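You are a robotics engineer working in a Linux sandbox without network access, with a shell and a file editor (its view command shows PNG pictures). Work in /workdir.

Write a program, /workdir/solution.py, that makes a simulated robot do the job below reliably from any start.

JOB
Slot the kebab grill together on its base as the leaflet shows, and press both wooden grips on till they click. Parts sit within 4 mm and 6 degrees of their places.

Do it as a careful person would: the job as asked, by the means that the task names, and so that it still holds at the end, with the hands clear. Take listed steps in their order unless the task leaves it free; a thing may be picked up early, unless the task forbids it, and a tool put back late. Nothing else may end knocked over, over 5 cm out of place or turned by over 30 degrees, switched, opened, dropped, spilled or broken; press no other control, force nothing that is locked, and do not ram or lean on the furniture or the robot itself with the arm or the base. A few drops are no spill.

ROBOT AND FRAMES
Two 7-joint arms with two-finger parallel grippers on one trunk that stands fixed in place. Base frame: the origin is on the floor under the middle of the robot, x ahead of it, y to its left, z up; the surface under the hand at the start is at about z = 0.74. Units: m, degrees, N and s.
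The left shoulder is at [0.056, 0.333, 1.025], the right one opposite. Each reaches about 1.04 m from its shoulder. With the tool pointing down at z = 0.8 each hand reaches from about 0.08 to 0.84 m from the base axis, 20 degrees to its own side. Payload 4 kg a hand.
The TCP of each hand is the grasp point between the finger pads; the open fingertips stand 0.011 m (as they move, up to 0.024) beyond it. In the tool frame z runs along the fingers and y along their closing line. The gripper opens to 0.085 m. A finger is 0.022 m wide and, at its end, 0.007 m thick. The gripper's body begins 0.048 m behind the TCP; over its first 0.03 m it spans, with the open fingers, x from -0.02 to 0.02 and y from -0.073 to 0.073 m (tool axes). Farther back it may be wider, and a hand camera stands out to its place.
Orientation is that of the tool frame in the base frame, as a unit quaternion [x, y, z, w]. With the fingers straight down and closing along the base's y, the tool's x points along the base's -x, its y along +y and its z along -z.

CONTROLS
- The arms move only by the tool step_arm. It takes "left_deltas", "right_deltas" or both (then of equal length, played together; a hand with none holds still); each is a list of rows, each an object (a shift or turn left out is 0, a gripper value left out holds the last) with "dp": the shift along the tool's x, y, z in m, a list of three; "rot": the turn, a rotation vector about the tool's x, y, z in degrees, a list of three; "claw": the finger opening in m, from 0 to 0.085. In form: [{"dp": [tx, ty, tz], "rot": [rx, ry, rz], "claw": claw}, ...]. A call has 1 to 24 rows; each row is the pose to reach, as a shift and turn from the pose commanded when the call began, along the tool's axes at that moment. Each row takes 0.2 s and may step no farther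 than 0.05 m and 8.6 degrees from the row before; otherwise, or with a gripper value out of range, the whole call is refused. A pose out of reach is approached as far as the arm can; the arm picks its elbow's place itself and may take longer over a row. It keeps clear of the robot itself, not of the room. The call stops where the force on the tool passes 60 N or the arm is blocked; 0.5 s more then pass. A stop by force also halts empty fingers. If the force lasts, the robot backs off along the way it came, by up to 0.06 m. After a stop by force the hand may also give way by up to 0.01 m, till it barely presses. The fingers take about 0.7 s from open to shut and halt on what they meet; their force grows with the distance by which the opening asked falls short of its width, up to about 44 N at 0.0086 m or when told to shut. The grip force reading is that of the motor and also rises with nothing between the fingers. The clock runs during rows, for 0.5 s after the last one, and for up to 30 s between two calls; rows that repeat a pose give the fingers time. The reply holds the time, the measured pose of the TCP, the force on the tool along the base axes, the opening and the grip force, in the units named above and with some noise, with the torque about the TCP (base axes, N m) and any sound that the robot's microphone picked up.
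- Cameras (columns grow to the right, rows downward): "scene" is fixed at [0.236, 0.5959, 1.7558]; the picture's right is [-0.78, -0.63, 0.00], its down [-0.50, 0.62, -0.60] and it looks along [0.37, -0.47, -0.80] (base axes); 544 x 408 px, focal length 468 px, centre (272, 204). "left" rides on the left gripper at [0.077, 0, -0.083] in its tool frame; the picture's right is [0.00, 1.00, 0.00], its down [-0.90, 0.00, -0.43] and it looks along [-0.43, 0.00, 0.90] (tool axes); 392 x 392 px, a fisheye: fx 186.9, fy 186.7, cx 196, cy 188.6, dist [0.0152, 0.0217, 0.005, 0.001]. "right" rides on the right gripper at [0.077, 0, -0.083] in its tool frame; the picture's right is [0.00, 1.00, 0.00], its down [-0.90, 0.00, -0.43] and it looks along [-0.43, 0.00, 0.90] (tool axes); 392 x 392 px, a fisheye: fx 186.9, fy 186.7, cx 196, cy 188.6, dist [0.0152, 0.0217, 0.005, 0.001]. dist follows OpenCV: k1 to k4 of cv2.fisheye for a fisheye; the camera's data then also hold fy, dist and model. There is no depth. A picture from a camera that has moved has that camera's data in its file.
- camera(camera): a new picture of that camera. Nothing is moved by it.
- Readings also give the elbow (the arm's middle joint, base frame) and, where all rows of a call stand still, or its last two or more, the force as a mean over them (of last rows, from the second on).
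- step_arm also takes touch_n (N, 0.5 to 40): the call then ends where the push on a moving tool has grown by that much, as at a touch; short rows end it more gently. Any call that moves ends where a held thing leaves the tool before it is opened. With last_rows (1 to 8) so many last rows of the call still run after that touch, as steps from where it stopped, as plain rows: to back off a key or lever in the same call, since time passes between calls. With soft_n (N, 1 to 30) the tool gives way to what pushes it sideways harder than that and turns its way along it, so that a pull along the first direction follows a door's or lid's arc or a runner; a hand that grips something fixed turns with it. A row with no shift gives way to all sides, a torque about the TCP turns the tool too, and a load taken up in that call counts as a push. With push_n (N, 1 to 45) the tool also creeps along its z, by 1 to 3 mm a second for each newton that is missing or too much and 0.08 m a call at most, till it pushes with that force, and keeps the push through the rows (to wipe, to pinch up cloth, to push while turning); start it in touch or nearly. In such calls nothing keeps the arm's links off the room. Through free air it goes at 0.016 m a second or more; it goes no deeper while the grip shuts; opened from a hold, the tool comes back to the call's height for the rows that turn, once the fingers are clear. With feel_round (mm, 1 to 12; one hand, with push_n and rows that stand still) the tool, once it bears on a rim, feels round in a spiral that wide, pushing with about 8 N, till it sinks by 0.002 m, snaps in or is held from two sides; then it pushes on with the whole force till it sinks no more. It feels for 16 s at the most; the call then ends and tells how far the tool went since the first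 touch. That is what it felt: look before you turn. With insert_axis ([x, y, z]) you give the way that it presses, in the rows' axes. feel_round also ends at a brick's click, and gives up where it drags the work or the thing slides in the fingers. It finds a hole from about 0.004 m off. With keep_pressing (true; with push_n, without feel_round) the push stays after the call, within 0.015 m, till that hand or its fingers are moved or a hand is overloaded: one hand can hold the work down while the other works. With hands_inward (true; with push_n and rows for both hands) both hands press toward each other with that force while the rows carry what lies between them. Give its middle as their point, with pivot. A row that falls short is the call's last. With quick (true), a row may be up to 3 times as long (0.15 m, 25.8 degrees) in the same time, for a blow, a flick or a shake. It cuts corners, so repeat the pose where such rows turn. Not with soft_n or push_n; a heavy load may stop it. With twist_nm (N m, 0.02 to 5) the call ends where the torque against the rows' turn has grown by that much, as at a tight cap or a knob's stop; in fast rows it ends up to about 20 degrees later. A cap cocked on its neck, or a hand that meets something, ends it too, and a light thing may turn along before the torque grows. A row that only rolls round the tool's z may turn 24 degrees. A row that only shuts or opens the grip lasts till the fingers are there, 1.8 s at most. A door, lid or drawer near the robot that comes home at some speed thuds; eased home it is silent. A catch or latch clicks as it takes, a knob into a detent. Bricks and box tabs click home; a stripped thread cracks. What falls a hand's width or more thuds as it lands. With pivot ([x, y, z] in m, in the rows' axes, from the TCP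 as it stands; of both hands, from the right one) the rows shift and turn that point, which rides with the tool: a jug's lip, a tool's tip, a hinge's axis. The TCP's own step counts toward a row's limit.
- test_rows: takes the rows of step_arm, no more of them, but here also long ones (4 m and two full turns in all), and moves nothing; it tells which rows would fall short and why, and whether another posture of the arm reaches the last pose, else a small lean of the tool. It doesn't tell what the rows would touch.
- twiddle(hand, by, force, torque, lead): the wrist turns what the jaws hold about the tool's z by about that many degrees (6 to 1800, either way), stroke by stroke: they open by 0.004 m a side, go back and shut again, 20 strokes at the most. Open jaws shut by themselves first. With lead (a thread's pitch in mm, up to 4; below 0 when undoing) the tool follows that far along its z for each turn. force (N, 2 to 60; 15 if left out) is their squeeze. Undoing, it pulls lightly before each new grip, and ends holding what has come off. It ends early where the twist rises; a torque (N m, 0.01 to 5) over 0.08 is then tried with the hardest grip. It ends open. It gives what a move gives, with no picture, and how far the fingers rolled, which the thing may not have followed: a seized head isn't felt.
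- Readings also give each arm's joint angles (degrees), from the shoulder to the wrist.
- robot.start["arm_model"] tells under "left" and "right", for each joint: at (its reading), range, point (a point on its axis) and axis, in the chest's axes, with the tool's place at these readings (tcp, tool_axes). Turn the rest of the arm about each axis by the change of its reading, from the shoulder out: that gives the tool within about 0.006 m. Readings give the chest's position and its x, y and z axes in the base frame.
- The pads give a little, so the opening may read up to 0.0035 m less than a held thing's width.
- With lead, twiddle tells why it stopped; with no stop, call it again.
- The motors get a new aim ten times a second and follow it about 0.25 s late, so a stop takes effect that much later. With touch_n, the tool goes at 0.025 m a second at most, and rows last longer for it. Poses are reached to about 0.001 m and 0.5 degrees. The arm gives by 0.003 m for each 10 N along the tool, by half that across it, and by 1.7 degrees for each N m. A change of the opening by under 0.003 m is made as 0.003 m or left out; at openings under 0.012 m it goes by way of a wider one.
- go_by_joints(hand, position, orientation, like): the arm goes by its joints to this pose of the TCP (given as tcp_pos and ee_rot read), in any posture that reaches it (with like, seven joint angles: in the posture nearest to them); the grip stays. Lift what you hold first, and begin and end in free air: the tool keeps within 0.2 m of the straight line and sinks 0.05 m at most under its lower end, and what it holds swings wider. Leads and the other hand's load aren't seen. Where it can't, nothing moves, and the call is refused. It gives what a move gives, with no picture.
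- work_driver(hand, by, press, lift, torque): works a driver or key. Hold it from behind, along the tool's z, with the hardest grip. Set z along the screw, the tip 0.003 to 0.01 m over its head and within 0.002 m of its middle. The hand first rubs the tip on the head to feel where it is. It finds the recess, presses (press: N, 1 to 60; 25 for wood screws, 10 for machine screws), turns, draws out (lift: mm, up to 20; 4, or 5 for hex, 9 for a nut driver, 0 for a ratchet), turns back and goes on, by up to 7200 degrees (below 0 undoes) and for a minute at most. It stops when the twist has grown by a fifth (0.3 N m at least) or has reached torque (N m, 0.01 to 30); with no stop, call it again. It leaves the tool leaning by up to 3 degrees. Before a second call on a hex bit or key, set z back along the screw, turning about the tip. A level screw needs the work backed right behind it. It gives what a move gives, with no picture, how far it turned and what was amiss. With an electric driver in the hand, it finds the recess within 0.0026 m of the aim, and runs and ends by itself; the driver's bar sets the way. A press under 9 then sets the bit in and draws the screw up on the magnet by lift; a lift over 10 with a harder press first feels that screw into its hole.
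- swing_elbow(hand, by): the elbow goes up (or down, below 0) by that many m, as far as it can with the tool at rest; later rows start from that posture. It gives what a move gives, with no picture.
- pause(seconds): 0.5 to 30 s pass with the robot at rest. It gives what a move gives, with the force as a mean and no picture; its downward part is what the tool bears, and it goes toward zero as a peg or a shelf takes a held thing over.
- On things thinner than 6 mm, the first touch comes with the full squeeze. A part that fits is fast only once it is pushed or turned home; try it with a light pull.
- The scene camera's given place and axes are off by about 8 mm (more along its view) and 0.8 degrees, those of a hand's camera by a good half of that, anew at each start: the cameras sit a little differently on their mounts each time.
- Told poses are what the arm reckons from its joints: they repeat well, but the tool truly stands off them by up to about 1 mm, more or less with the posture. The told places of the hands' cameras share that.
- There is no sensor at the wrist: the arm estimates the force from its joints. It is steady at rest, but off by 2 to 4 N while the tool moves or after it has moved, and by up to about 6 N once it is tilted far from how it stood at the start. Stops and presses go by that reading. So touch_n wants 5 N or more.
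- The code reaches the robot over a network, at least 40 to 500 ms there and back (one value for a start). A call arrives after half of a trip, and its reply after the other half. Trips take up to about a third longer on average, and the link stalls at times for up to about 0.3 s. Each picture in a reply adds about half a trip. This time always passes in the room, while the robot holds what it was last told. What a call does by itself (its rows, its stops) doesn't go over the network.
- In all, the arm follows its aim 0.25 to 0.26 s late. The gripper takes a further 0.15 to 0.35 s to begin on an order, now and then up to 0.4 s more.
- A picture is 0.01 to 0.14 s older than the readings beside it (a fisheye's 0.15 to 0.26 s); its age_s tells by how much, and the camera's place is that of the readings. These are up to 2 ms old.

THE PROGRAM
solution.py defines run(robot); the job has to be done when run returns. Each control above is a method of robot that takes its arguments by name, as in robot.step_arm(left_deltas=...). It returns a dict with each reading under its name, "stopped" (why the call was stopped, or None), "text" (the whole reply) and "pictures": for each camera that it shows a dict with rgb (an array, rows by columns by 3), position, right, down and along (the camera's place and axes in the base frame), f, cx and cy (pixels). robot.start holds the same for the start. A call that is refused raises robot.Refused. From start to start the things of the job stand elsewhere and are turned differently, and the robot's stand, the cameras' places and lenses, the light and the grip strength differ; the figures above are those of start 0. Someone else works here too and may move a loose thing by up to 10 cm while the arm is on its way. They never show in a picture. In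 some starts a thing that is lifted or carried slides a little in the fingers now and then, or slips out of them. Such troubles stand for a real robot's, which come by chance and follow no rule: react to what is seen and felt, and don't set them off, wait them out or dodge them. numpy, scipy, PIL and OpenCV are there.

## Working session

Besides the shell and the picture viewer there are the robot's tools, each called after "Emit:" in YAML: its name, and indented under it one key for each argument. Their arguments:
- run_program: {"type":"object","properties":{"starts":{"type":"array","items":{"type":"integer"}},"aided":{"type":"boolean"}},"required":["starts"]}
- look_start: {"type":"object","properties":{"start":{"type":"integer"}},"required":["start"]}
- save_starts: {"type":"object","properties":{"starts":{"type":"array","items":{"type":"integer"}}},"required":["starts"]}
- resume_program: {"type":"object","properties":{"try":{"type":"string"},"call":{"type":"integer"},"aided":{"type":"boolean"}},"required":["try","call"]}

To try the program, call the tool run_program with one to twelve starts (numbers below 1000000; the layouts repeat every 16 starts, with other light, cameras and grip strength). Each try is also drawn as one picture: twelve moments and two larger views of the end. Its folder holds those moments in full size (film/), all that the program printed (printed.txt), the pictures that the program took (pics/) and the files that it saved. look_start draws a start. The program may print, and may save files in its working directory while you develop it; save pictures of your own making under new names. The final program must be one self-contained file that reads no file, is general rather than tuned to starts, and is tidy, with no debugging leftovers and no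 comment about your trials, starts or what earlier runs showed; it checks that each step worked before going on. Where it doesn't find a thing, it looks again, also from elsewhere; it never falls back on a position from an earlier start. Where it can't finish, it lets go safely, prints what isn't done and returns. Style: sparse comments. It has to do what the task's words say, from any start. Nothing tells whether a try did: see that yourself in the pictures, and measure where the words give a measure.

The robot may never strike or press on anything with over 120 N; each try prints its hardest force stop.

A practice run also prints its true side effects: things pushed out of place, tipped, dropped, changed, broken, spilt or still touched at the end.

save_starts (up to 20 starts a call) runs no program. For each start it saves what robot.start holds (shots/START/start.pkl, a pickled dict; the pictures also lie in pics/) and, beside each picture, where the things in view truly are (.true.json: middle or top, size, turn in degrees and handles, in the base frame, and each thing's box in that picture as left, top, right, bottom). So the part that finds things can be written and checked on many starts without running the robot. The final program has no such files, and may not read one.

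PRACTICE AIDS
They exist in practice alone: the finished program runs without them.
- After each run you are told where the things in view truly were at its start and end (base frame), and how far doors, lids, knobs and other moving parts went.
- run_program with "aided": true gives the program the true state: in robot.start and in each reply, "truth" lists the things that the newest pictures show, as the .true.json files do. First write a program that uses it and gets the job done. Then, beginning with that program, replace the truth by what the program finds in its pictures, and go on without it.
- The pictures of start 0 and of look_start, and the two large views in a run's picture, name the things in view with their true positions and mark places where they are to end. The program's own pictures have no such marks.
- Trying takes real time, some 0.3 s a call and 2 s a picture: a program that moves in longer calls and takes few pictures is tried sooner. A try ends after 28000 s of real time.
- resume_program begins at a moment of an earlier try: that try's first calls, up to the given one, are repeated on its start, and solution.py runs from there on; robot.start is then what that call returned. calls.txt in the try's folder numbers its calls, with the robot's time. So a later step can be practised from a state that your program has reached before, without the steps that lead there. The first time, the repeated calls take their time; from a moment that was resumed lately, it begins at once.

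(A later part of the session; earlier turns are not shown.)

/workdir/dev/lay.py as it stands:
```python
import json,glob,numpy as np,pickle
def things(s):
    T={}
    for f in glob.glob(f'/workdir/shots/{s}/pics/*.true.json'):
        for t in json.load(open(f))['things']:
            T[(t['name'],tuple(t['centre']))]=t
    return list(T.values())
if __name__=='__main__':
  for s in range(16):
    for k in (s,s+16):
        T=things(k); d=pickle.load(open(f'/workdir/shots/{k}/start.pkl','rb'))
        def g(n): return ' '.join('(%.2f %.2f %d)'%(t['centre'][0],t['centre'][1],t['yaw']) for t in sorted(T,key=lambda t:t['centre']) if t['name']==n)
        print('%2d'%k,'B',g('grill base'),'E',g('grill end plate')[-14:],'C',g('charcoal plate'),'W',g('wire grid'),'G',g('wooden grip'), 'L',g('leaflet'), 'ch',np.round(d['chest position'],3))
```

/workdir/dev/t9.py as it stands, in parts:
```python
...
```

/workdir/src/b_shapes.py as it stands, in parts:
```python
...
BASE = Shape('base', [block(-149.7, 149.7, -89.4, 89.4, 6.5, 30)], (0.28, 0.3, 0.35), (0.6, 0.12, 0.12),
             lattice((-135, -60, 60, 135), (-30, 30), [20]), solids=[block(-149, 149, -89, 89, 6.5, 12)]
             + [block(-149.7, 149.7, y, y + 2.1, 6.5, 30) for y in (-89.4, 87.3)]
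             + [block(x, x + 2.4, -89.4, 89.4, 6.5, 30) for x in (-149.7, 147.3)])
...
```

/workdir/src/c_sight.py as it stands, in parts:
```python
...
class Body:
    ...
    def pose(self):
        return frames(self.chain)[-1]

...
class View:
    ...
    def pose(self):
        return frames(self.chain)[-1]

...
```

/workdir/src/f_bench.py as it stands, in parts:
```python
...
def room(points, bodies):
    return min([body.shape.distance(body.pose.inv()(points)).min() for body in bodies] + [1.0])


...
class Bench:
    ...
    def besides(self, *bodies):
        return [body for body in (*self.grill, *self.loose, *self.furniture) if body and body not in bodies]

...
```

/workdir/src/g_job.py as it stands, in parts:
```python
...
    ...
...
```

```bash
                raise Trouble(f'the {part.shape.name} is not where it was')


E
cat > src/g_job.py <<'E'
# The job

def holds(height, leans):
    """Tool poses on a part, each with its cost: the pads' middle stays at one spot as the tool leans."""
    return [(lean / 20, Pose([-0.012 * math.sin(math.radians(lean)), 0, height], aim(0, lean))) for lean in leans]


def table_hold(gap, lean, at_least=0.0):
    """The TCP's height at which the fingertips just clear the table."""
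    a = math.radians(lean)
    return max(fingertip(gap) * math.cos(a) + 0.011 * abs(math.sin(a)) + 0.002, at_least)


class Handling:
    """How a part is taken and fitted. Lengths in mm; mouths are the heights over its place where it can catch."""

    def __init__(self, holds, width, opening, hover, mouths, nudges, slide):
        self.holds, self.width, self.opening = holds, width * MM, opening * MM
        self.hover, self.mouths, self.nudges, self.slide = hover * MM, mouths, nudges, slide


CROSS = [(1, 0), (-1, 0), (0, 1), (0, -1)]
PLATE_SLIDE = 4, 0.3, 4, 0.25, 3, 0.2
HANDLING = {
    END: Handling(holds(0.134, range(0, 41, 10)), 3, 28, 38, (24, 18), [(1.3, 0), (-1.3, 0), (2.6, 0), (-2.6, 0)],
                  PLATE_SLIDE),
    SIDE: Handling(holds(0.064, range(0, 36, 7)), 3, 28, 86, (74, 40, 34), [(0, 1), (0, -1), (1.5, 0), (-1.5, 0)],
                   PLATE_SLIDE),
    COAL: Handling(holds(0.036, range(0, 31, 10)), 3, 30, 116, (107, 77), 2 * np.array(CROSS), (4, 0.5, 3, 0.7, 3, 0.5)),
    GRID: Handling([(abs(x) / 12 + abs(y) / 40, Pose([x * MM, y * MM, 0.0208], aim(0)))
                    for x in (0, -18, 18, -34, 34) for y in (0, -26.5, 26.5, -53, 53)],
                   56.5, 70, 44, (34,), 3 * np.array(CROSS), (3, 0.7, 1.5, 1, 3, 0.5)),
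    GRIP: Handling([(cost, Pose(at(tool.t, table_hold(0.022, lean, 0.027)), tool.R))
                    for lean in range(0, 51, 10) for cost, tool in holds(0, [lean])],
                   22, 46, 24, (15,), 0.8 * np.array(CROSS), (3, 0.3, 3, 0.5, 3, 0.3))}
TURNS = Pose(), HALF_TURN


class Way:
    """One way to take a part: the arm, the part's pose in the tool and the fingers' openings."""

    def __init__(self, cost, arm, part, tool, width, opening):
        self.cost, self.arm, self.part, self.width, self.opening = cost, arm, part, width, opening
        self.held = tool.inv() * part.pose

    def tool(self, pose=None):
        return (pose or self.part.pose) * self.held.inv()


def cheapest(options):
    return min((option for option in options if option[0] < math.inf), key=lambda option: option[0], default=None)


def footing(part):
    """The frame in which a part's holds are given; a grip is taken from above however it lies."""
    return flat(*centre(part)[:2], TABLE, part.pose.yaw) if part.shape is GRIP else part.pose


class Job(Bench):
    def ways(self, part, holds=None, width=None, opening=None, obstacles=None):
        handling = HANDLING.get(part.shape)
        width = width or (0.026 if part.shape is GRIP and 45 < part.pose.tilt < 135 else handling.width)
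        opening = opening or handling.opening
        obstacles = self.besides(part) if obstacles is None else obstacles
        for (cost, hold), turn in itertools.product(holds or handling.holds, TURNS):
            tool = footing(part) * turn * hold
            strains = [arm.strain(tool, tool.shifted(0.025 * Z)) for arm in self.arms]
            if min(strains) < math.inf:
                clear = hand_room(tool, opening, obstacles)
                for arm, strain in zip(self.arms, strains):
                    if clear > 0.003 and strain < math.inf:
                        yield Way(cost + strain + max(0.015 - clear, 0) * 100, arm, part, tool, width, opening)

    def fitting(self, ways, place):
        """Cost, way and half turn that bring a part to this pose most easily."""
        return cheapest((way.cost + way.arm.strain(seat, seat.shifted(HANDLING[way.part.shape].hover * Z)), way, turn)
                        for way in ways for turn in TURNS for seat in [way.tool(place * turn)])

    def take(self, part, choose):
        """Looks at the part from above and again from close by, then grips it in the way that choose picks."""
        for _ in range(4):
            way = choose()
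            arm, tool = way.arm, way.tool()
            self.other(arm).travel(self.other(arm).home)
            lookouts = [Pose(at(tool(y * Y), CLEAR + 0.05), tool.R) for y in (-0.11, 0.11)]
            arm.travel(min(lookouts, key=lambda pose: abs(norm(arm.stretch(pose)) - 0.5)), claw=way.opening, exact=True)
            views = [self.look(arm)]
            self.locate(part, views)
            way = choose()
            if way.arm is not arm:
                continue
            rise = part.pose(part.shape.corners)[:, 2].max() + 0.045 - way.tool().t[2]
            arm.travel(way.tool().shifted(rise * Z), claw=way.opening, exact=True)
            views.append(self.look(arm))
            seen = part.pose
            if self.track(part, views[1:]) < 0.55 or not part.pose.near(seen, 0.008, 4):
                part.chain[0].renew(seen)
                continue
            self.track(part, views)
            if part.shape is GRIP:
                seen = part.pose
                part.chain[0].renew(rolled_right(views, part, self.besides(part)).pose)
                if not part.pose.near(seen, 0.01, 20):
                    return None
            tool = way.tool()
            arm.go(tool.shifted(rise * Z), exact=True)
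            arm.move(tool.shifted(0.003 * Z), step=0.005, touch_n=9)
            if arm.pose.t[2] > tool.t[2] + 0.006:
                arm.go(tool.shifted(rise * Z))
                continue
            arm.go(tool, exact=True)
            arm.claw(max(way.width - 0.009, 0))
            if abs(arm.gap - way.width) < min(way.width - 0.001, 0.0035):
                return way
            arm.claw(way.opening)
            arm.go(tool.shifted(rise * Z))
        raise Trouble(f'the {part.shape.name} could not be gripped')

    def carry(self, way, goal, **options):
        arm, part = way.arm, way.part
        hang = arm.pose.t[2] - (arm.pose * way.held)(part.shape.corners)[:, 2].min()
        if part in self.loose:
            self.loose.remove(part)
            arm.go(arm.pose.shifted(0.025 * Z), step=0.008)
        arm.travel(goal, height=max(CLEAR + hang, CLEAR + 0.04), step=0.03, **options)
        if arm.gap < way.width - min(way.width - 0.001, 0.005):
            raise Trouble(f'the {part.shape.name} was lost on the way')

    def vantage(self, way, seat, hover):
        """Where the free hand sees the held part and its place side on, clear of the working arm."""
        watcher, pose = self.other(way.arm), seat * way.held
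        target = (hover * way.held)(way.part.shape.middle) / 2 + pose(way.part.shape.middle) / 2
        worker = np.concatenate([way.arm.outline(tool) for tool in (seat, hover)])
        options = []
        for bearing, distance, side in itertools.product(range(0, 360, 10), (0.16, 0.2, 0.24), (-90, 90)):
            out = rz(bearing) @ X
            R = rv(np.cross(Z, out) * 20) @ aim(bearing + side)
            tool = Pose(at(target + distance * out + 0.04 * rz(bearing - side) @ X, CLEAR + 0.04), R)
            cost = watcher.strain(tool) + 4 * abs(out @ pose.R[:, 0]) + 15 * distance + max(out[0], 0) * 4
            if cost < math.inf:
                clear = norm(watcher.outline(tool)[:, None] - worker, axis=2).min()
                options.append((cost + max(0.17 - clear, 0) * 100 if clear > 0.135 else math.inf, tool))
        return cheapest(options)[1]

    def aimed_place(self, shape, place):
        """Where a part has to go as the parts under it really stand."""
        nominal = self.base.pose * place
        if shape is END:
            return nominal
        ends = [self.fitted[socket] for socket in PLACES[END]]
        height = {SIDE: 0.1, COAL: 0.11, GRID: 0.07, GRIP: 0.15}[shape] * Z
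        a, b = (end.pose(height) for end in ends)
        ideal_a, ideal_b = ((self.base.pose * socket)(height) for socket in PLACES[END])
        if shape is GRIP:
            end = ends[PLACES[GRIP].index(place)]
            return flat(*end.pose(height)[:2], nominal.t[2], end.pose.yaw)
        middle = (ideal_a + ideal_b) / 2
        return flat(*((a + b) / 2)[:2], 0, wrap(heading(b - a) - heading(ideal_b - ideal_a))) * nominal.shifted(-at(middle, 0))

    def gauge(self, way, place, turn):
        """Sees the held part and the grill from both hands; gives the tool pose at which the part is home."""
        arm, shape = way.arm, way.part.shape
        views = [self.look(arm), self.look(self.other(arm))]
        views[1].tool.renew(views[1].tool.pose, (1.5, 1.5, 1.5, 0.3, 0.3, 0.3))
        if self.track(self.base, views, reaches=(8, 5, 3)) < 0.5:
            self.locate(self.base, views)
        tries = []
        for slid in [Pose()] + [Pose([x, 0, z], rv(pitch * Y)) for x, z, pitch in
                                [(0, -0.01, 0), (0.012, 0, 0), (-0.012, 0, 0), (0, 0, 7), (0, 0, -7)]]:
            pivot = Pose(way.held.inv().t)
            part = Body(shape, views[0].tool, Link(way.held * pivot * slid, HANDLING[shape].slide), Link(pivot.inv()))
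            refit(views, [part], self.besides(), reaches=(8, 5, 3, 2))
            tries.append(part)
            if part.score > 0.8:
                break
        part = max(tries, key=lambda body: body.score)
        self.base.chain[0].renew(self.base.pose, slack_on_floor(self.base.pose, 4, 2))
        fit(views, [part, *self.grill], self.loose, reaches=(4, 2.5, 2))
        way.held = views[0].tool.pose.inv() * part.pose
        return arm.pose * views[0].tool.pose.inv() * way.tool(self.aimed_place(shape, place) * turn)

    def lower(self, way, seat):
        """Feels the part down into its place in small steps; where it catches, tries again a little aside."""
        arm, handling = way.arm, HANDLING[way.part.shape]
        axes = (seat * way.held).R
        marks = {h + k for h in handling.mouths for k in (1, -1, -3, -5)} | {3, 0}
        marks |= {h for h in range(8, handling.mouths[0], 8) if min(abs(h - m) for m in marks) > 2}
        height = handling.mouths[0] + 3
        arm.go(seat.shifted((height + 2) * MM * Z), step=0.01, exact=True)
        arm.shift(-2 * MM * Z)
        free, nudges, aside = arm.push, iter(handling.nudges), np.zeros(3)
        for mark in sorted(marks, reverse=True):
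            while True:
                arm.shift((mark - height) * MM * Z)
                if arm.push - free < 3 or mark <= 3:
                    break
                arm.shift((height + 2 - mark) * MM * Z)
                nudge = next(nudges, None)
                if nudge is None:
                    return False
                arm.shift(axes @ at(nudge, 0) * MM - aside)
                arm.shift(-2 * MM * Z)
                aside = axes @ at(nudge, 0) * MM
            height = mark
        return arm.pose.t[2] < seat.t[2] + 0.0035

    def press(self, arm, limit):
        """Pushes straight down, harder and harder, till the grip clicks."""
        start, free, arm.heard = arm.pose, arm.push, ''
        for _ in range(30):
            if 'snap' in arm.heard or arm.push - free > limit or arm.pose.t[2] < start.t[2] - 0.008:
                break
            arm.shift(at(0.5 * (start.t - arm.pose.t), -0.002))
        arm.shift(max(arm.push - free, 0) * 0.0004 * Z)
        return 'snap' in arm.heard

    def choose(self, part, place):
        option = self.fitting(self.ways(part), self.base.pose * place)
        if not option:
            raise Trouble(f'the {part.shape.name} is out of reach')
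        return option[1]

    def install(self, part, place):
        shape, handling = part.shape, HANDLING[part.shape]
        way = self.take(part, lambda: self.choose(part, place))
        if not way:
            return
        arm, watcher, up = way.arm, self.other(way.arm), handling.hover * Z
        _, _, turn = self.fitting([way], self.base.pose * place)
        seat = way.tool(self.base.pose * place * turn)
        self.carry(way, seat.shifted(up), exact=True)
        watcher.travel(self.vantage(way, seat, seat.shifted(up)), claw=0.0, exact=True)
        for _ in range(8):
            hover = arm.pose
            seat = self.gauge(way, place, turn)
            if not seat.shifted(up).near(hover, 0.003, 1):
                arm.go(seat.shifted(up), step=0.01, exact=True)
            elif self.lower(way, seat):
                break
            else:
                arm.go(seat.shifted(up), step=0.005, exact=True)
        else:
            raise Trouble(f'the {shape.name} does not go in')
        clicked = shape is not GRIP or self.press(arm, 30)
        arm.claw(way.width + 0.014)
        arm.go(Pose(at(arm.pose.t, CLEAR + 0.04), arm.pose.R), step=0.02, exact=True)
        self.fitted[place] = Body(shape, self.base.chain[0], Link(place, PLAY[shape]))
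        self.track(self.base, [self.look(arm), self.look(watcher)])
        watcher.travel(watcher.home)
        if not clicked:
            self.click(place)

    def click(self, place):
        """Presses a grip home with shut fingers."""
        top = self.fitted[place].pose(0.026 * Z)
        options = []
        for arm, head, lean in itertools.product(self.arms, range(0, 360, 15), (0, 15, 30, 45)):
            R = aim(head, lean)
            tool = Pose(top - R @ [-0.011 * (lean > 0), 0, fingertip(0)], R)
            options.append((arm.strain(tool, tool.shifted(0.02 * Z)) + lean / 10, arm, tool))
        _, arm, tool = cheapest(options)
        self.other(arm).travel(self.other(arm).home)
        arm.travel(tool.shifted(0.02 * Z), claw=0.0, exact=True)
        arm.go(tool.shifted(0.003 * Z), step=0.01, exact=True)
        clicked = self.press(arm, 50)
        arm.go(tool.shifted(0.04 * Z))
        if not clicked:
            raise Trouble('a grip did not click')

    def spots(self, grip, obstacles, yaws=range(0, 360, 30)):
        """Free poses for a grip on the table as it is turned now, the roomiest and nearest first."""
        found = []
        for point in lattice(np.arange(0.3, 0.8, 0.02), np.arange(-0.55, 0.4, 0.02)):
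            if cv2.pointPolygonTest(self.ground, tuple(point), True) > 0.02:
                clear = room(at(point, TABLE + 0.02)[None], obstacles)
                if clear > 0.03:
                    found.append((0.3 * norm(point - centre(grip)[:2]) - 3 * min(clear, 0.12), *point))
        for _, x, y in sorted(found):
            for yaw in yaws:
                pose = flat(x, y, TABLE, yaw) * footing(grip).inv() * grip.pose
                if room(pose(GRIP.footprint), obstacles) > 0.018:
                    yield fixed(GRIP, pose)

    def setting(self, grip, wanted, obstacles):
        """A way to take the grip and a spot that is as wanted, where that arm can put it."""
        ways = sorted(self.ways(grip), key=lambda way: way.cost)
        for spot in self.spots(grip, obstacles):
            if wanted(spot):
                for way in ways:
                    tool = way.tool(spot.pose)
                    if way.cost < ways[0].cost + 2 and way.arm.strain(tool) < 1.5 and \
                            hand_room(tool, way.opening, self.besides(grip)) > 0.008:
                        way.goal = spot.pose
                        return way

    def shift(self, grip, wanted, obstacles=()):
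        """Moves a grip to a spot that is as wanted, else to one that both arms reach."""
        def choose():
            around = [*obstacles, *self.besides(grip)]
            way = self.setting(grip, wanted, around) or \
                self.setting(grip, lambda spot: len({w.arm for w in self.ways(spot, obstacles=around)}) == 2, around)
            if not way:
                raise Trouble('there is no room to put a grip down')
            return way

        way = self.take(grip, choose)
        if way:
            self.carry(way, way.tool(way.goal).shifted(0.02 * Z))
            self.put_down(way, way.goal)

    def put_down(self, way, pose):
        arm = way.arm
        arm.move(way.tool(pose), step=0.003, touch_n=7)
        arm.claw(way.opening)
        arm.go(arm.pose.shifted(0.04 * Z), step=0.02)
        way.part.chain[0].renew(pose)
        self.loose.append(way.part)

    def rolling(self, grip, obstacles):
        """A way to take a grip by its ends and give it a quarter turn toward upright."""
        options = []
        for head in (grip.pose.yaw + 90, grip.pose.yaw - 90):
            forward = rz(head) @ X
            if forward @ grip.pose.R[:, 2] < -0.5:
                continue
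            middle, turn = centre(grip), rv(90 * np.cross(forward, Z))
            tool = Pose(at(middle + 0.006 * forward, TABLE + table_hold(0.076, 25)), aim(head, -25))
            R = turn @ grip.pose.R
            goal = Pose(at(middle - R @ GRIP.middle, TABLE - (GRIP.corners @ R[2]).min()), R)
            for arm in self.arms:
                way = Way(0, arm, grip, tool, 0.076, 0.085)
                way.goal = goal
                cost = arm.strain(tool, way.tool(goal), way.tool(goal).shifted(0.04 * Z))
                if cost < 2 and min(hand_room(t, 0.085, obstacles) for t in (tool, way.tool(goal))) > 0.03:
                    options.append((cost, way))
        return options and cheapest(options)[1]

    def roll(self, grip):
        def choose():
            way = self.rolling(grip, self.besides(grip))
            if not way:
                raise Trouble('there is no room to turn the grip')
            return way

        way = self.take(grip, choose)
        if way:
            goal = Pose(way.goal.t, way.goal.R)
            self.loose.remove(grip)
            way.arm.go(way.arm.pose.shifted(0.03 * Z), way.tool(goal).shifted(0.03 * Z), way.tool(goal).shifted(0.01 * Z), step=0.02)
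            self.put_down(way, goal)

    def ready_grip(self, grip, place):
        """One step toward having the grip upright where an arm can take it on to its tongue."""
        around = self.besides(grip)

        def fits(body):
            option = self.fitting(self.ways(body, obstacles=around), self.base.pose * place)
            return option and option[0] < 7

        if grip.pose.tilt < 45:
            return fits(grip) or self.shift(grip, fits)
        if self.rolling(grip, around):
            return self.roll(grip)
        return self.shift(grip, lambda spot: (way := self.rolling(spot, around)) and way.arm.strain(way.tool(way.goal)) < 0.8)

    def worst_strain(self, base, ways):
        """The strain of the hardest step that is left, were the base at this pose."""
        worst = 0.0
        for shape, options in ways.items():
            table = [[(self.fitting(part, base * place) or [math.inf])[0] for place in self.vacant(shape)] for part in options]
            worst = max(worst, min(max((row[k] for k, row in enumerate(rows)), default=0) for rows in itertools.permutations(table)))
            if worst == math.inf:
                break
        return worst

    def base_goal(self):
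        """The nearest pose of the base at which all places are in easy reach."""
        ways = {shape: [list(self.ways(part)) for part in self.loose if part.shape is shape] for shape in (GRID, END, SIDE, COAL)}
        grip = fixed(GRIP, Pose())
        ways[GRIP] = [[Way(cost, self.arms[1], grip, hold, 0, 0) for cost, hold in HANDLING[GRIP].holds]] * len(self.vacant(GRIP))
        for options in ways.values():
            for part in options:
                least = min((way.cost for way in part), default=0)
                for way in part:
                    way.cost = 0.5 * (way.cost - least)
        if self.worst_strain(self.base.pose, ways) < 3.8:
            return None
        around = [body for body in self.besides(*self.grill) if body.shape is not GRIP]
        options = []
        for d in sorted(lattice(np.arange(-0.2, 0.021, 0.01), np.arange(-0.1, 0.101, 0.01), [0]), key=norm):
            goal = self.base.pose.shifted(d)
            if room(goal(BASE.footprint), around) > 0.012:
                options.append((self.worst_strain(goal, ways) + 10 * norm(d), goal))
                if options[-1][0] < 2.8 + 10 * norm(d):
                    return goal
        return (cheapest(options) or [None, None])[1]

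    def drag_base(self, goal):
        def choose():
            pull = self.base.pose.R.T @ (goal.t - self.base.pose.t)
            pull /= norm(pull)
            rims = [flat(x * MM, s * 0.0886, 0) for x in range(-80, 81, 20) for s in (-1, 1)] + \
                   [flat(s * 0.1486, y * MM, 0, 90) for y in (-20, 0, 20) for s in (-1, 1)]
            options = []
            for rim in rims:
                for way in self.ways(self.base, [(cost, rim * hold) for cost, hold in holds(0.042, (0, 15, 30))], 0.003, 0.024):
                    point = self.base.pose.inv()(way.tool().t)
                    options.append((way.cost + way.arm.strain(way.tool(goal)) + 60 * abs(np.cross(point, pull)[2])
                                    + (point @ pull < 0), way))
            return cheapest(options)[1]

        before = self.base.pose
        way = self.take(self.base, choose)
        arm = way.arm
        if before.near(self.base.pose, 0.01, 3):
            arm.go(Pose(arm.pose.t + at(goal.t - self.base.pose.t, 0), arm.pose.R), step=0.008)
            self.base.chain[0].renew(arm.pose * way.held)
        arm.claw(way.opening)
        arm.go(Pose(at(arm.pose.t, CLEAR + 0.05), arm.pose.R), exact=True)
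        self.base.chain[0].renew(flat(*self.base.pose.t[:2], TABLE, self.base.pose.yaw))
        self.locate(self.base, [self.look(arm)])

    def make_room(self):
        """One step toward having the base in reach and no grip in its way; true once that is so."""
        goal = self.base_goal()
        way = np.linspace(self.base.pose.t, (goal or self.base.pose).t, 4)
        swept = [fixed(BASE, Pose(t, self.base.pose.R)) for t in way]
        built = [fixed(shape, swept[-1].pose * place) for shape in PLACES for place in PLACES[shape]]

        def clear(grip):
            return room(grip.pose(GRIP.footprint), swept) > (0.015 if goal else 0) and \
                any(self.ways(grip, obstacles=[swept[-1], *built, *self.furniture]))

        for grip in self.loose:
            if grip.shape is GRIP and not clear(grip):
                return self.shift(grip, clear, swept + built)
        return not goal or self.drag_base(goal)

    def step(self):
        """Does the next thing that is needed; true when the grill is complete."""
        shape = next((shape for shape in PLACES if self.vacant(shape)), None)
        if not shape:
            return True
        if not self.fitted and not self.make_room():
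            return False
        parts, places = [part for part in self.loose if part.shape is shape], self.vacant(shape)
        if shape is GRIP:
            part = min(parts, key=lambda grip: (grip.pose.tilt > 45, norm(centre(grip) - self.arms[1].shoulder)))
            if not self.ready_grip(part, places[0]):
                return False
        else:
            def worst(order):
                return max((self.fitting(self.ways(part), self.base.pose * place) or [math.inf])[0]
                           for part, place in zip(order, places))
            part = min(itertools.permutations(parts), key=worst)[0]
        self.install(part, places[0])


def run(robot):
    job = Job(robot)
    for arm in job.arms:
        arm.unwind()
    job.survey()
    for _ in range(40):
        if job.step():
            break
    for arm in job.arms:
        arm.travel(arm.home)
E
python3 - <<'E'
p='/workdir/src/e_arm.py'; s=open(p).read()
s=s.replace('''    def stretch(self, tool):''','''    @property
    def push(self):
        return self.read('ft_force')[2]

    def stretch(self, tool):''')
s=s.replace('''    def eased(self, tool):''','''    def outline(self, tool):
        """Points along the middle of the hand, its camera and the forearm."""
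        w = self.stretch(tool)
        elbow = self.shoulder + rz(heading(w)) @ rv(self.posture(tool)[1] * Y) @ Z * UPPER_ARM
        return np.concatenate([tool(lattice([0], [0], np.linspace(0, -WRIST, 9))), [tool(CAMERA.t)],
                               np.linspace(self.shoulder + w, elbow, 8)])

    def eased(self, tool):''')
s=s.replace('''    def claw(self, opening):''','''    def shift(self, d):
        self.go(self.pose.shifted(d), step=0.004)

    def claw(self, opening):''')
s=s.replace('''        if start.near(goal, 0.012, 10, level=True):
''','''        if start.near(goal, 0.002, 1) and not options:
            return None
        if start.near(goal, 0.012, 10, level=True):
''')
open(p,'w').write(s)
E
cat > dev/z_log.py <<'E'


# ---- development logging ----
import pickle as _pk, traceback as _tb, time as _time
np.set_printoptions(suppress=True, linewidth=220, precision=4)
_S = {'shots': [], 'log': open('log.txt', 'w'), 'job': None, 'truth': [], 'depth': 0, 'events': []}
_NAMES = {'grill base': BASE, 'grill end plate': END, 'grill side plate': SIDE, 'charcoal plate': COAL, 'wire grid': GRID, 'wooden grip': GRIP}
def _now(): return _S['job'].arms[0].readings['time'] if _S['job'] else 0
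def L(*a):
    print('%6.1f' % _now(), ' ' * _S['depth'], *a, file=_S['log'], flush=True)
def _err(body):
    T = [t for t in _S['truth'] if _NAMES.get(t['name']) is body.shape]
    if not T: return ''
    t = min(T, key=lambda t: norm(centre(body) - t['centre']))
    return 'err %s t%.0f/%.0f' % (((centre(body) - t['centre']) * 1000).round(1), t['tilt'], body.pose.tilt)
def _show(x):
    if isinstance(x, Body): return '%s%s y%.0f' % (x.shape.name[:4], centre(x).round(3), x.pose.yaw)
    if isinstance(x, Way): return '%s %s lean%.0f c%.1f' % (x.arm.name, x.part.shape.name[:4], angle(x.tool().R[:, 2], -Z), x.cost)
    if isinstance(x, Pose): return 'P%s y%.0f' % (x.t.round(3), x.yaw)
    if isinstance(x, (bool, np.bool_, type(None))): return str(x)
    if isinstance(x, float): return '%.2f' % x
    return ''
def _wrap(cls, name, after=None, quiet=False):
    if not hasattr(cls, name): return
    f = getattr(cls, name)
    def g(self, *a, **k):
        if not quiet: L('>' + name, *[_show(x) for x in a])
        _S['depth'] += 1; t0 = _time.process_time()
        try: r = f(self, *a, **k)
        except Trouble as e:
            L('TROUBLE in', name, e); raise
        finally: _S['depth'] -= 1
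        if after: after(self, r, *a)
        elif r is not None: L('<' + name, _show(r), 'cpu %.0f' % (_time.process_time() - t0))
        return r
    setattr(cls, name, g)
_call = Arm.call
def _logged_call(self, control, **k):
    try: return _call(self, control, **k)
    finally:
        extra = [l for l in self.readings['text'].split('\n') if l and not l.startswith(('time', 'left', 'right', 'chest'))]
        if extra: L('  *', self.name, self.pose.t, 'F', self.read('ft_force'), 'gap', self.gap, [e[:160] for e in extra], self.read('joint angles').round())
Arm.call = _logged_call
def _look(self, arm):
    rep = self.robot.camera(camera=arm.name); d = dict(rep['pictures'][arm.name])
    d.update(cam=arm.name, truth=rep.get('truth'), tag='%.0f' % _now(), mount=(arm.mount.pose.t, arm.mount.pose.R),
             state={k: v for k, v in arm.readings.items() if k not in ('arm_model', 'pictures', 'text', 'truth')},
             bodies=[(b.shape.name, b.pose.t, b.pose.R) for b in self.besides()])
    if _S['shots'] and _S['shots'][-1]['tag'] == d['tag']: _S['truth'] = _S['truth'] + (d['truth'] or [])
    else: _S['truth'] = d['truth'] or []
    _S['shots'].append(d)
    v = View(d, arm.mount, [(a.pose, a.gap) for a in (arm, self.other(arm))]); v.n = len(_S['shots']) - 1
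    return v
Bench.look = _look
_fit = fit
def fit(views, bodies, *a, **k):
    _fit(views, bodies, *a, **k); _S['last'] = bodies
    for v in views:
        _S['shots'][v.n]['fit'] = ((v.pose.t, v.pose.R), [(b.shape.name, b.pose.t, b.pose.R) for b in bodies])
def _scores(bs): return ' '.join('%s %.2f/%d' % (b.shape.name[:4], b.score, b.seen) for b in bs)
def _after_gauge(self, seat, way, place, turn):
    d = way.arm.pose * way.held; g = seat * way.held; slid = way.first.inv() * way.held if hasattr(way, 'first') else Pose()
    L('gauge #%d' % (len(_S['shots']) - 2), 'off', ((d.inv() * g).t * 1000).round(1), rotvec(d.R.T @ g.R).round(2), 'slid', (slid.t * 1000).round(1), rotvec(slid.R).round(1), _scores(_S['last']), _err(_S['last'][0]))
def _after_take(self, way, *a):
    if way: way.first = way.held; L('<take', _show(way), 'gap', way.arm.gap, 'force', way.arm.read('grip_force'), 'span %.3f' % norm(way.arm.stretch(way.arm.pose)), way.arm.read('joint angles').round())
    else: L('<take none')
def _after_track(self, r, part, views, *a):
    L('track', [v.n for v in views][:3], _show(part), _scores(_S['last']), _err(part),
      *(['play'] + [(b.chain[1].x * b.chain[1].sigma * [1e3, 1e3, 1e3, 1, 1, 1]).round(1) for b in list(self.fitted.values())[-2:]] if part is self.base else []))
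def _after_survey(self, r):
    _S['truth'] = [t for d in _S['shots'][-8:] for t in d['truth'] or []]
    for b in self.grill + self.loose: L('  ', _show(b), '%.2f' % b.score, _err(b))
_shift = Arm.shift
def _logged_shift(self, d):
    p = self.pose.t; _shift(self, d)
    _S.setdefault('steps', []).append('%.1f:%.1f%s' % ((self.pose.t[2] - 0.74) * 1000, self.push, '' if norm(d[:2]) < 5e-4 else '~'))
Arm.shift = _logged_shift
def _after_steps(self, r, *a):
    L('steps', r, ' '.join(_S.pop('steps', [])), *(['seat %.1f' % ((a[1].t[2] - 0.74) * 1000), 'F', a[0].arm.read('ft_force')] if len(a) > 1 and isinstance(a[1], Pose) else []))
_wrap(Bench, 'survey', _after_survey); _wrap(Bench, 'track', _after_track, True); _wrap(Bench, 'find', lambda s, r, sh, *a: L('find', sh.name, r and (_show(r), round(r.rating, 2), _err(r))), True)
_wrap(Job, 'take', _after_take, True); _wrap(Job, 'gauge', _after_gauge, True); _wrap(Job, 'lower', _after_steps, True); _wrap(Job, 'press', _after_steps, True)
for _n in ('base_goal', 'vantage'): _wrap(Job, _n, None, True)
for _n in 'install click shift roll drag_base recover stand_up'.split(): _wrap(Job, _n)
_rolled = rolled_right
def rolled_right(views, grip, others):
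    b = _rolled(views, grip, others); L('rolled', 'cap', b.pose.R[:, 2].round(2), 'rating %.2f' % b.rating, [(t['yaw'], t['tilt']) for t in _S['truth'] if t['name'] == 'wooden grip' and norm(centre(b) - t['centre']) < .02][:1]); return b
_init = Bench.__init__
def _logged_init(self, robot): _init(self, robot); _S['job'] = self
Bench.__init__ = _logged_init
_run = run
def run(robot):
    try: _run(robot)
    except Exception:
        L(_tb.format_exc()); print(_tb.format_exc().splitlines()[-1])
        robot.pause(seconds=1); rep = robot.camera(camera='scene'); L([(t['name'], t['centre'], t['yaw'], t['tilt']) for t in rep.get('truth') or []])
    finally: _pk.dump(_S['shots'], open('shots.pkl', 'wb'))
E
cat > mk.sh <<'E'
#!/bin/bash
cd /workdir
for f in src/[a-y]*.py; do python3 -c "import sys;print(open('$f').read().strip()+'\n\n')"; done | python3 -c "import sys;print(sys.stdin.read().rstrip())" > clean.py
if [ "$1" = final ]; then cp clean.py solution.py; else cat clean.py dev/z_log.py > solution.py; fi
python3 -c "import ast;ast.parse(open('solution.py').read())"; wc -l clean.py
E
chmod +x mk.sh; ./mk.sh
cat > dev/t9.py <<'E'
# offline planning test on true layouts
import sys,pickle,time; sys.path.insert(0,'/workdir'); sys.path.insert(0,'/workdir/dev')
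from clean import *
from lay import things
np.set_printoptions(suppress=True,linewidth=200,precision=3)
NAMES={'grill base':BASE,'grill end plate':END,'grill side plate':SIDE,'charcoal plate':COAL,'wire grid':GRID,'wooden grip':GRIP}
def true_pose(t):
    sh=NAMES[t['name']]; c=np.array(t['centre'])
    if sh is BASE: return flat(c[0],c[1],0.74,t['yaw'])
    R=rz(t['yaw']+(90 if sh in(END,GRID,GRIP) else 0))
    if sh is GRIP and t['tilt']>45: R=rz(t['yaw'])@rv([0,90,0])@rz(90)
    return Pose(c-R@sh.middle,R)
class Rb: pass
def make(k):
    r=Rb(); r.start=pickle.load(open(f'/workdir/shots/{k}/start.pkl','rb')); j=Job(r)
    T=[t for t in things(k) if t['name'] in NAMES]
    if len(T)<9: T=[t for t in things(k+16) if t['name'] in NAMES]
    B=[fixed(NAMES[t['name']],true_pose(t)) for t in T]
    j.base=[b for b in B if b.shape is BASE][0]; j.loose=[b for b in B if b.shape is not BASE]
    plates=[b for b in B if b.shape in(END,SIDE)]; m=np.mean([centre(b) for b in plates],0)
    j.furniture=[fixed(RACK,flat(*m[:2],TABLE,plates[0].pose.yaw))]
    j.ground=cv2.convexHull(np.concatenate([b.pose(b.shape.corners) for b in j.besides()])[:,:2].astype(np.float32))
    return j
def lean(w): return angle(w.tool().R[:,2],-Z)
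if __name__=='__main__':
  for k in eval(sys.argv[1]):
    j=make(k); out=['%2d'%k]; t0=time.time()
    def take(part,choose):
        j.way=choose(); return j.way
    def carry(way,goal,**o):
        if way.part in j.loose: j.loose.remove(way.part)
    def put_down(way,pose):
        way.part.chain[0].renew(pose); j.loose.append(way.part); out.append('%s%s%.0f>%s'%('roll' if way.width>.07 else 'sh',way.arm.name[0].upper(),lean(way),centre(way.part)[:2].round(2)))
    def drag(goal):
        out.append('DRAG%s'%(goal.t-j.base.pose.t)[:2].round(2)); j.base.chain[0].renew(goal)
    def install(part,place):
        way=j.choose(part,place); c,_,turn=j.fitting([way],j.base.pose*place); seat=way.tool(j.base.pose*place*turn)
        v=j.vantage(way,seat,seat.shifted(HANDLING[part.shape].hover*Z)); d=v.t-seat.t
        out.append('%s%s%.0f(%.1f;%.0f)'%(part.shape.name[:3],way.arm.name[0].upper(),lean(way),c,abs(wrap(heading(d)-(seat*way.held).yaw-90,180))))
        j.loose.remove(part); j.fitted[place]=Body(part.shape,j.base.chain[0],Link(place))
    j.take,j.carry,j.put_down,j.drag_base,j.install=take,carry,put_down,drag,install
    for a in j.arms: a.go=lambda *x,**k:None
    try:
        for n in range(25):
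            if j.step(): break
    except Exception as e: out.append('FAIL %r'%e)
    print(' '.join(out),'%.0fs'%(time.time()-t0),flush=True)
E
cd dev; export OMP_NUM_THREADS=1; (timeout 500 python3 t9.py "range(8)" > /tmp/a.txt 2>&1 &) ; timeout 500 python3 t9.py "range(8,16)"; sleep 20; cat /tmp/a.txt
```

```text
1282 clean.py
 8 endL0(0.3;29) endL0(0.0;9) sidL0(0.3;16) sidL0(0.3;16) chaL0(0.0;16) wirR0(1.2;15) shL0>[ 0.44 -0.09] rollL65>[ 0.44 -0.09] wooL10(0.5;20) shR10>[ 0.6  -0.13] rollR65>[ 0.6  -0.13] wooR0(0.0;4) 10s
 9 endL0(0.0;11) endL0(0.0;11) sidL0(0.3;24) sidL0(0.3;34) chaL10(0.5;32) wirR0(1.9;21) shL0>[ 0.4  -0.11] rollL65>[ 0.4  -0.11] wooL0(0.0;11) shL0>[ 0.4  -0.11] rollL65>[ 0.4  -0.11] wooL0(0.0;11) 9s
10 endL0(0.0;13) endL0(0.0;13) sidL0(0.3;12) sidL0(0.3;15) chaR0(0.0;13) wirR0(0.0;15) shR30>[ 0.6  -0.25] rollR65>[ 0.6  -0.25] wooR0(0.0;15) shL0>[0.72 0.09] shR20>[ 0.62 -0.25] rollR65>[ 0.62 -0.25] wooR10(0.5;12) 15s
11 endL20(1.0;13) endL0(0.0;17) sidL28(2.7;10) sidL0(0.3;11) chaL20(1.0;12) wirR0(2.1;8) shL0>[ 0.46 -0.19] rollR65>[ 0.46 -0.19] wooR0(0.0;11) shL0>[ 0.44 -0.01] rollL65>[ 0.44 -0.01] wooL0(0.0;17) 8s
12 endL20(1.0;15) endL0(0.0;14) sidL0(0.3;31) sidL14(1.2;28) chaR0(0.0;17) wirR0(0.0;31) shR0>[ 0.56 -0.29] rollR65>[ 0.56 -0.29] shR0>[ 0.56 -0.29] wooL40(2.0;20) shR0>[ 0.62 -0.23] rollR65>[ 0.62 -0.23] wooR0(0.0;18) 15s
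13 endL0(0.0;14) FAIL Trouble('the end plate is out of reach') 8s
14 endL0(0.0;19) endL10(0.5;16) sidL0(0.3;9) sidL7(1.2;7) chaL10(0.5;10) wirR0(0.7;8) shL0>[ 0.4  -0.03] rollR65>[ 0.4  -0.03] wooL0(0.0;19) shL0>[0.38 0.11] rollR65>[0.38 0.11] wooR0(0.0;9) 6s
15 endL0(0.0;22) FAIL Trouble('the end plate is out of reach') 5s
 0 FAIL Trouble('the end plate is out of reach') 5s
 1 endL0(0.0;14) endL0(0.0;14) sidL0(0.3;14) sidL0(0.3;11) chaR0(0.0;14) wirR0(0.0;14) shR0>[ 0.34 -0.11] rollL65>[ 0.34 -0.11] wooL0(0.0;14) shR0>[ 0.34 -0.07] rollL65>[ 0.34 -0.07] wooL0(0.0;14) 13s
 2 shR40>[0.76 0.15] shR0>[ 0.52 -0.03] endL10(2.8;15) endL30(1.5;14) sidL0(0.7;17) sidR28(2.0;17) chaR10(0.5;9) wirR0(1.0;20) shR30>[ 0.56 -0.31] rollR65>[ 0.56 -0.31] wooR20(1.0;16) shL10>[0.78 0.17] shL30>[ 0.6  -0.33] rollR65>[ 0.6  -0.33] wooR0(0.0;20) 30s
 3 endL10(2.7;11) endL40(2.0;9) sidL14(1.2;12) FAIL Trouble('the side plate is out of reach') 3s
 4 endL0(0.0;14) endL0(0.0;14) sidL0(0.3;11) sidL0(0.3;11) chaR0(0.0;17) wirR0(0.0;11) shR0>[ 0.5  -0.25] rollR65>[ 0.5  -0.25] wooL10(0.5;15) shR0>[ 0.38 -0.19] rollL65>[ 0.38 -0.19] wooR0(0.0;11) 16s
 5 endL0(0.0;9) endL0(0.0;9) sidL0(0.3;29) sidL0(0.3;19) chaR0(0.4;9) wirR0(0.0;19) shL20>[ 0.38 -0.15] rollL65>[ 0.38 -0.15] wooL0(0.0;9) shR0>[0.38 0.15] rollR65>[0.38 0.15] wooL0(0.0;9) 8s
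 6 endL0(0.0;11) endL20(2.9;10) sidL0(0.3;21) sidL35(4.1;13) chaL10(0.5;12) FAIL Trouble('the wire grid is out of reach') 2s
 7 endR20(1.0;23) endL0(0.0;11) sidR0(0.3;8) sidL0(0.3;17) chaR0(0.0;11) wirR0(0.0;27) shL0>[ 0.36 -0.27] shR0>[ 0.46 -0.41] rollR65>[ 0.46 -0.41] wooR0(0.0;27) shL0>[ 0.38 -0.09] rollL65>[ 0.38 -0.09] wooR0(0.0;27) 17s
```

```bash
cd /workdir/dev; cat > t10.py <<'E'
from t9 import *
for k in (0,13,15,3,6):
    j=make(k)
    print(k,[(p.shape.name[:4],len(list(j.ways(p)))) for p in j.loose], [(b.shape.name[:4],round(room(j.base.pose(BASE.footprint),[b]),3)) for b in j.besides(j.base)])
    ws=j.worst_strain
    def w(base,ways):
        r=ws(base,ways)
        if abs(base.t[1]-j.base.pose.t[1])<1e-6 and round((base.t[0]-j.base.pose.t[0])*100)%5==0: print('  ',base.t,[(s.name[:4],round(ws(base,{s:ways[s]}),1)) for s in ways])
        return r
    j.worst_strain=w; print(j.base_goal())
E
python3 t10.py
```

```text
0 [('end ', 10), ('end ', 8), ('side', 14), ('side', 0), ('char', 8), ('wire', 11), ('wood', 22), ('wood', 14)] [('end ', np.float64(0.155)), ('end ', np.float64(0.158)), ('side', np.float64(0.098)), ('side', np.float64(0.098)), ('char', np.float64(0.128)), ('wire', np.float64(0.058)), ('wood', np.float64(0.053)), ('wood', np.float64(0.034)), ('rack', np.float64(0.178))]
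   [0.721 0.007 0.74 ] [('wire', np.float64(3.4)), ('end ', inf), ('side', inf), ('char', 0.5), ('wood', inf)]
   [0.721 0.007 0.74 ] [('wire', np.float64(3.4)), ('end ', inf), ('side', inf), ('char', 0.5), ('wood', inf)]
   [0.671 0.007 0.74 ] [('wire', np.float64(0.8)), ('end ', inf), ('side', inf), ('char', 0.2), ('wood', inf)]
   [0.621 0.007 0.74 ] [('wire', 0.0), ('end ', np.float64(3.3)), ('side', inf), ('char', 0.2), ('wood', 0.6)]
   [0.571 0.007 0.74 ] [('wire', 0.0), ('end ', 0.8), ('side', inf), ('char', 0.0), ('wood', 0.2)]
   [0.521 0.007 0.74 ] [('wire', 0.0), ('end ', 0.2), ('side', inf), ('char', 0.0), ('wood', 0.1)]
None
13 [('end ', 10), ('end ', 8), ('side', 14), ('side', 0), ('char', 10), ('wire', 19), ('wood', 10), ('wood', 17)] [('end ', np.float64(0.122)), ('end ', np.float64(0.126)), ('side', np.float64(0.065)), ('side', np.float64(0.065)), ('char', np.float64(0.137)), ('wire', np.float64(0.131)), ('wood', np.float64(0.05)), ('wood', np.float64(0.063)), ('rack', np.float64(0.145))]
   [0.716 0.04  0.74 ] [('wire', np.float64(4.8)), ('end ', inf), ('side', inf), ('char', np.float64(0.7)), ('wood', inf)]
   [0.716 0.04  0.74 ] [('wire', np.float64(4.8)), ('end ', inf), ('side', inf), ('char', np.float64(0.7)), ('wood', inf)]
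   [0.666 0.04  0.74 ] [('wire', np.float64(0.9)), ('end ', inf), ('side', inf), ('char', np.float64(0.6)), ('wood', inf)]
   [0.616 0.04  0.74 ] [('wire', np.float64(0.3)), ('end ', np.float64(2.3)), ('side', inf), ('char', 0.2), ('wood', 0.6)]
   [0.566 0.04  0.74 ] [('wire', 0.0), ('end ', 0.5), ('side', inf), ('char', 0.0), ('wood', 0.4)]
   [0.516 0.04  0.74 ] [('wire', 0.0), ('end ', 0.0), ('side', inf), ('char', 0.0), ('wood', 0.1)]
None
15 [('end ', 10), ('end ', 10), ('side', 15), ('side', 0), ('char', 10), ('wire', 25), ('wood', 19), ('wood', 21)] [('end ', np.float64(0.117)), ('end ', np.float64(0.126)), ('side', np.float64(0.051)), ('side', np.float64(0.054)), ('char', np.float64(0.167)), ('wire', np.float64(0.027)), ('wood', np.float64(0.061)), ('wood', np.float64(0.051)), ('rack', np.float64(0.131))]
   [0.657 0.042 0.74 ] [('wire', 1.4), ('end ', inf), ('side', inf), ('char', 0.5), ('wood', np.float64(1.1))]
   [0.657 0.042 0.74 ] [('wire', 1.4), ('end ', inf), ('side', inf), ('char', 0.5), ('wood', np.float64(1.1))]
   [0.607 0.042 0.74 ] [('wire', 0.3), ('end ', np.float64(3.2)), ('side', inf), ('char', 0.2), ('wood', 0.5)]
   [0.557 0.042 0.74 ] [('wire', 0.0), ('end ', 0.5), ('side', inf), ('char', 0.0), ('wood', 0.2)]
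   [0.507 0.042 0.74 ] [('wire', 0.0), ('end ', 0.0), ('side', inf), ('char', 0.0), ('wood', 0.1)]
   [0.457 0.042 0.74 ] [('wire', 0.0), ('end ', 0.0), ('side', inf), ('char', 0.0), ('wood', 0.0)]
None
3 [('end ', 10), ('end ', 7), ('side', 15), ('side', 0), ('char', 10), ('wire', 38), ('wood', 8), ('wood', 17)] [('end ', np.float64(0.076)), ('end ', np.float64(0.075)), ('side', np.float64(0.077)), ('side', np.float64(0.024)), ('char', np.float64(0.059)), ('wire', np.float64(0.113)), ('wood', np.float64(0.163)), ('wood', np.float64(0.032)), ('rack', np.float64(0.103))]
   [ 0.719 -0.021  0.74 ] [('wire', np.float64(4.2)), ('end ', np.float64(1.2)), ('side', inf), ('char', np.float64(2.3)), ('wood', 0.4)]
   [ 0.719 -0.021  0.74 ] [('wire', np.float64(4.2)), ('end ', np.float64(1.2)), ('side', inf), ('char', np.float64(2.3)), ('wood', 0.4)]
   [ 0.669 -0.021  0.74 ] [('wire', np.float64(1.1)), ('end ', np.float64(0.7)), ('side', inf), ('char', np.float64(0.6)), ('wood', 0.2)]
   [ 0.619 -0.021  0.74 ] [('wire', 0.0), ('end ', np.float64(0.4)), ('side', inf), ('char', 0.0), ('wood', 0.2)]
   [ 0.569 -0.021  0.74 ] [('wire', 0.0), ('end ', np.float64(0.1)), ('side', inf), ('char', 0.0), ('wood', 0.1)]
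   [ 0.519 -0.021  0.74 ] [('wire', 0.0), ('end ', 0.0), ('side', inf), ('char', 0.0), ('wood', 0.0)]
None
6 [('end ', 10), ('end ', 6), ('side', 12), ('side', 0), ('char', 13), ('wire', 2), ('wood', 5), ('wood', 16)] [('end ', np.float64(0.085)), ('end ', np.float64(0.084)), ('side', np.float64(0.046)), ('side', np.float64(0.031)), ('char', np.float64(0.024)), ('wire', np.float64(0.022)), ('wood', np.float64(0.069)), ('wood', np.float64(0.038)), ('rack', np.float64(0.112))]
   [0.68 0.12 0.74] [('wire', inf), ('end ', 0.0), ('side', inf), ('char', 0.2), ('wood', 0.6)]
   [0.68 0.12 0.74] [('wire', inf), ('end ', 0.0), ('side', inf), ('char', 0.2), ('wood', 0.6)]
   [0.63 0.12 0.74] [('wire', np.float64(1.3)), ('end ', 0.0), ('side', inf), ('char', 0.2), ('wood', 0.5)]
   [0.58 0.12 0.74] [('wire', 0.0), ('end ', 0.0), ('side', inf), ('char', 0.2), ('wood', 0.5)]
   [0.53 0.12 0.74] [('wire', 0.0), ('end ', 0.0), ('side', inf), ('char', np.float64(0.1)), ('wood', 0.4)]
   [0.48 0.12 0.74] [('wire', 0.0), ('end ', 0.0), ('side', inf), ('char', 0.0), ('wood', 0.2)]
None
```

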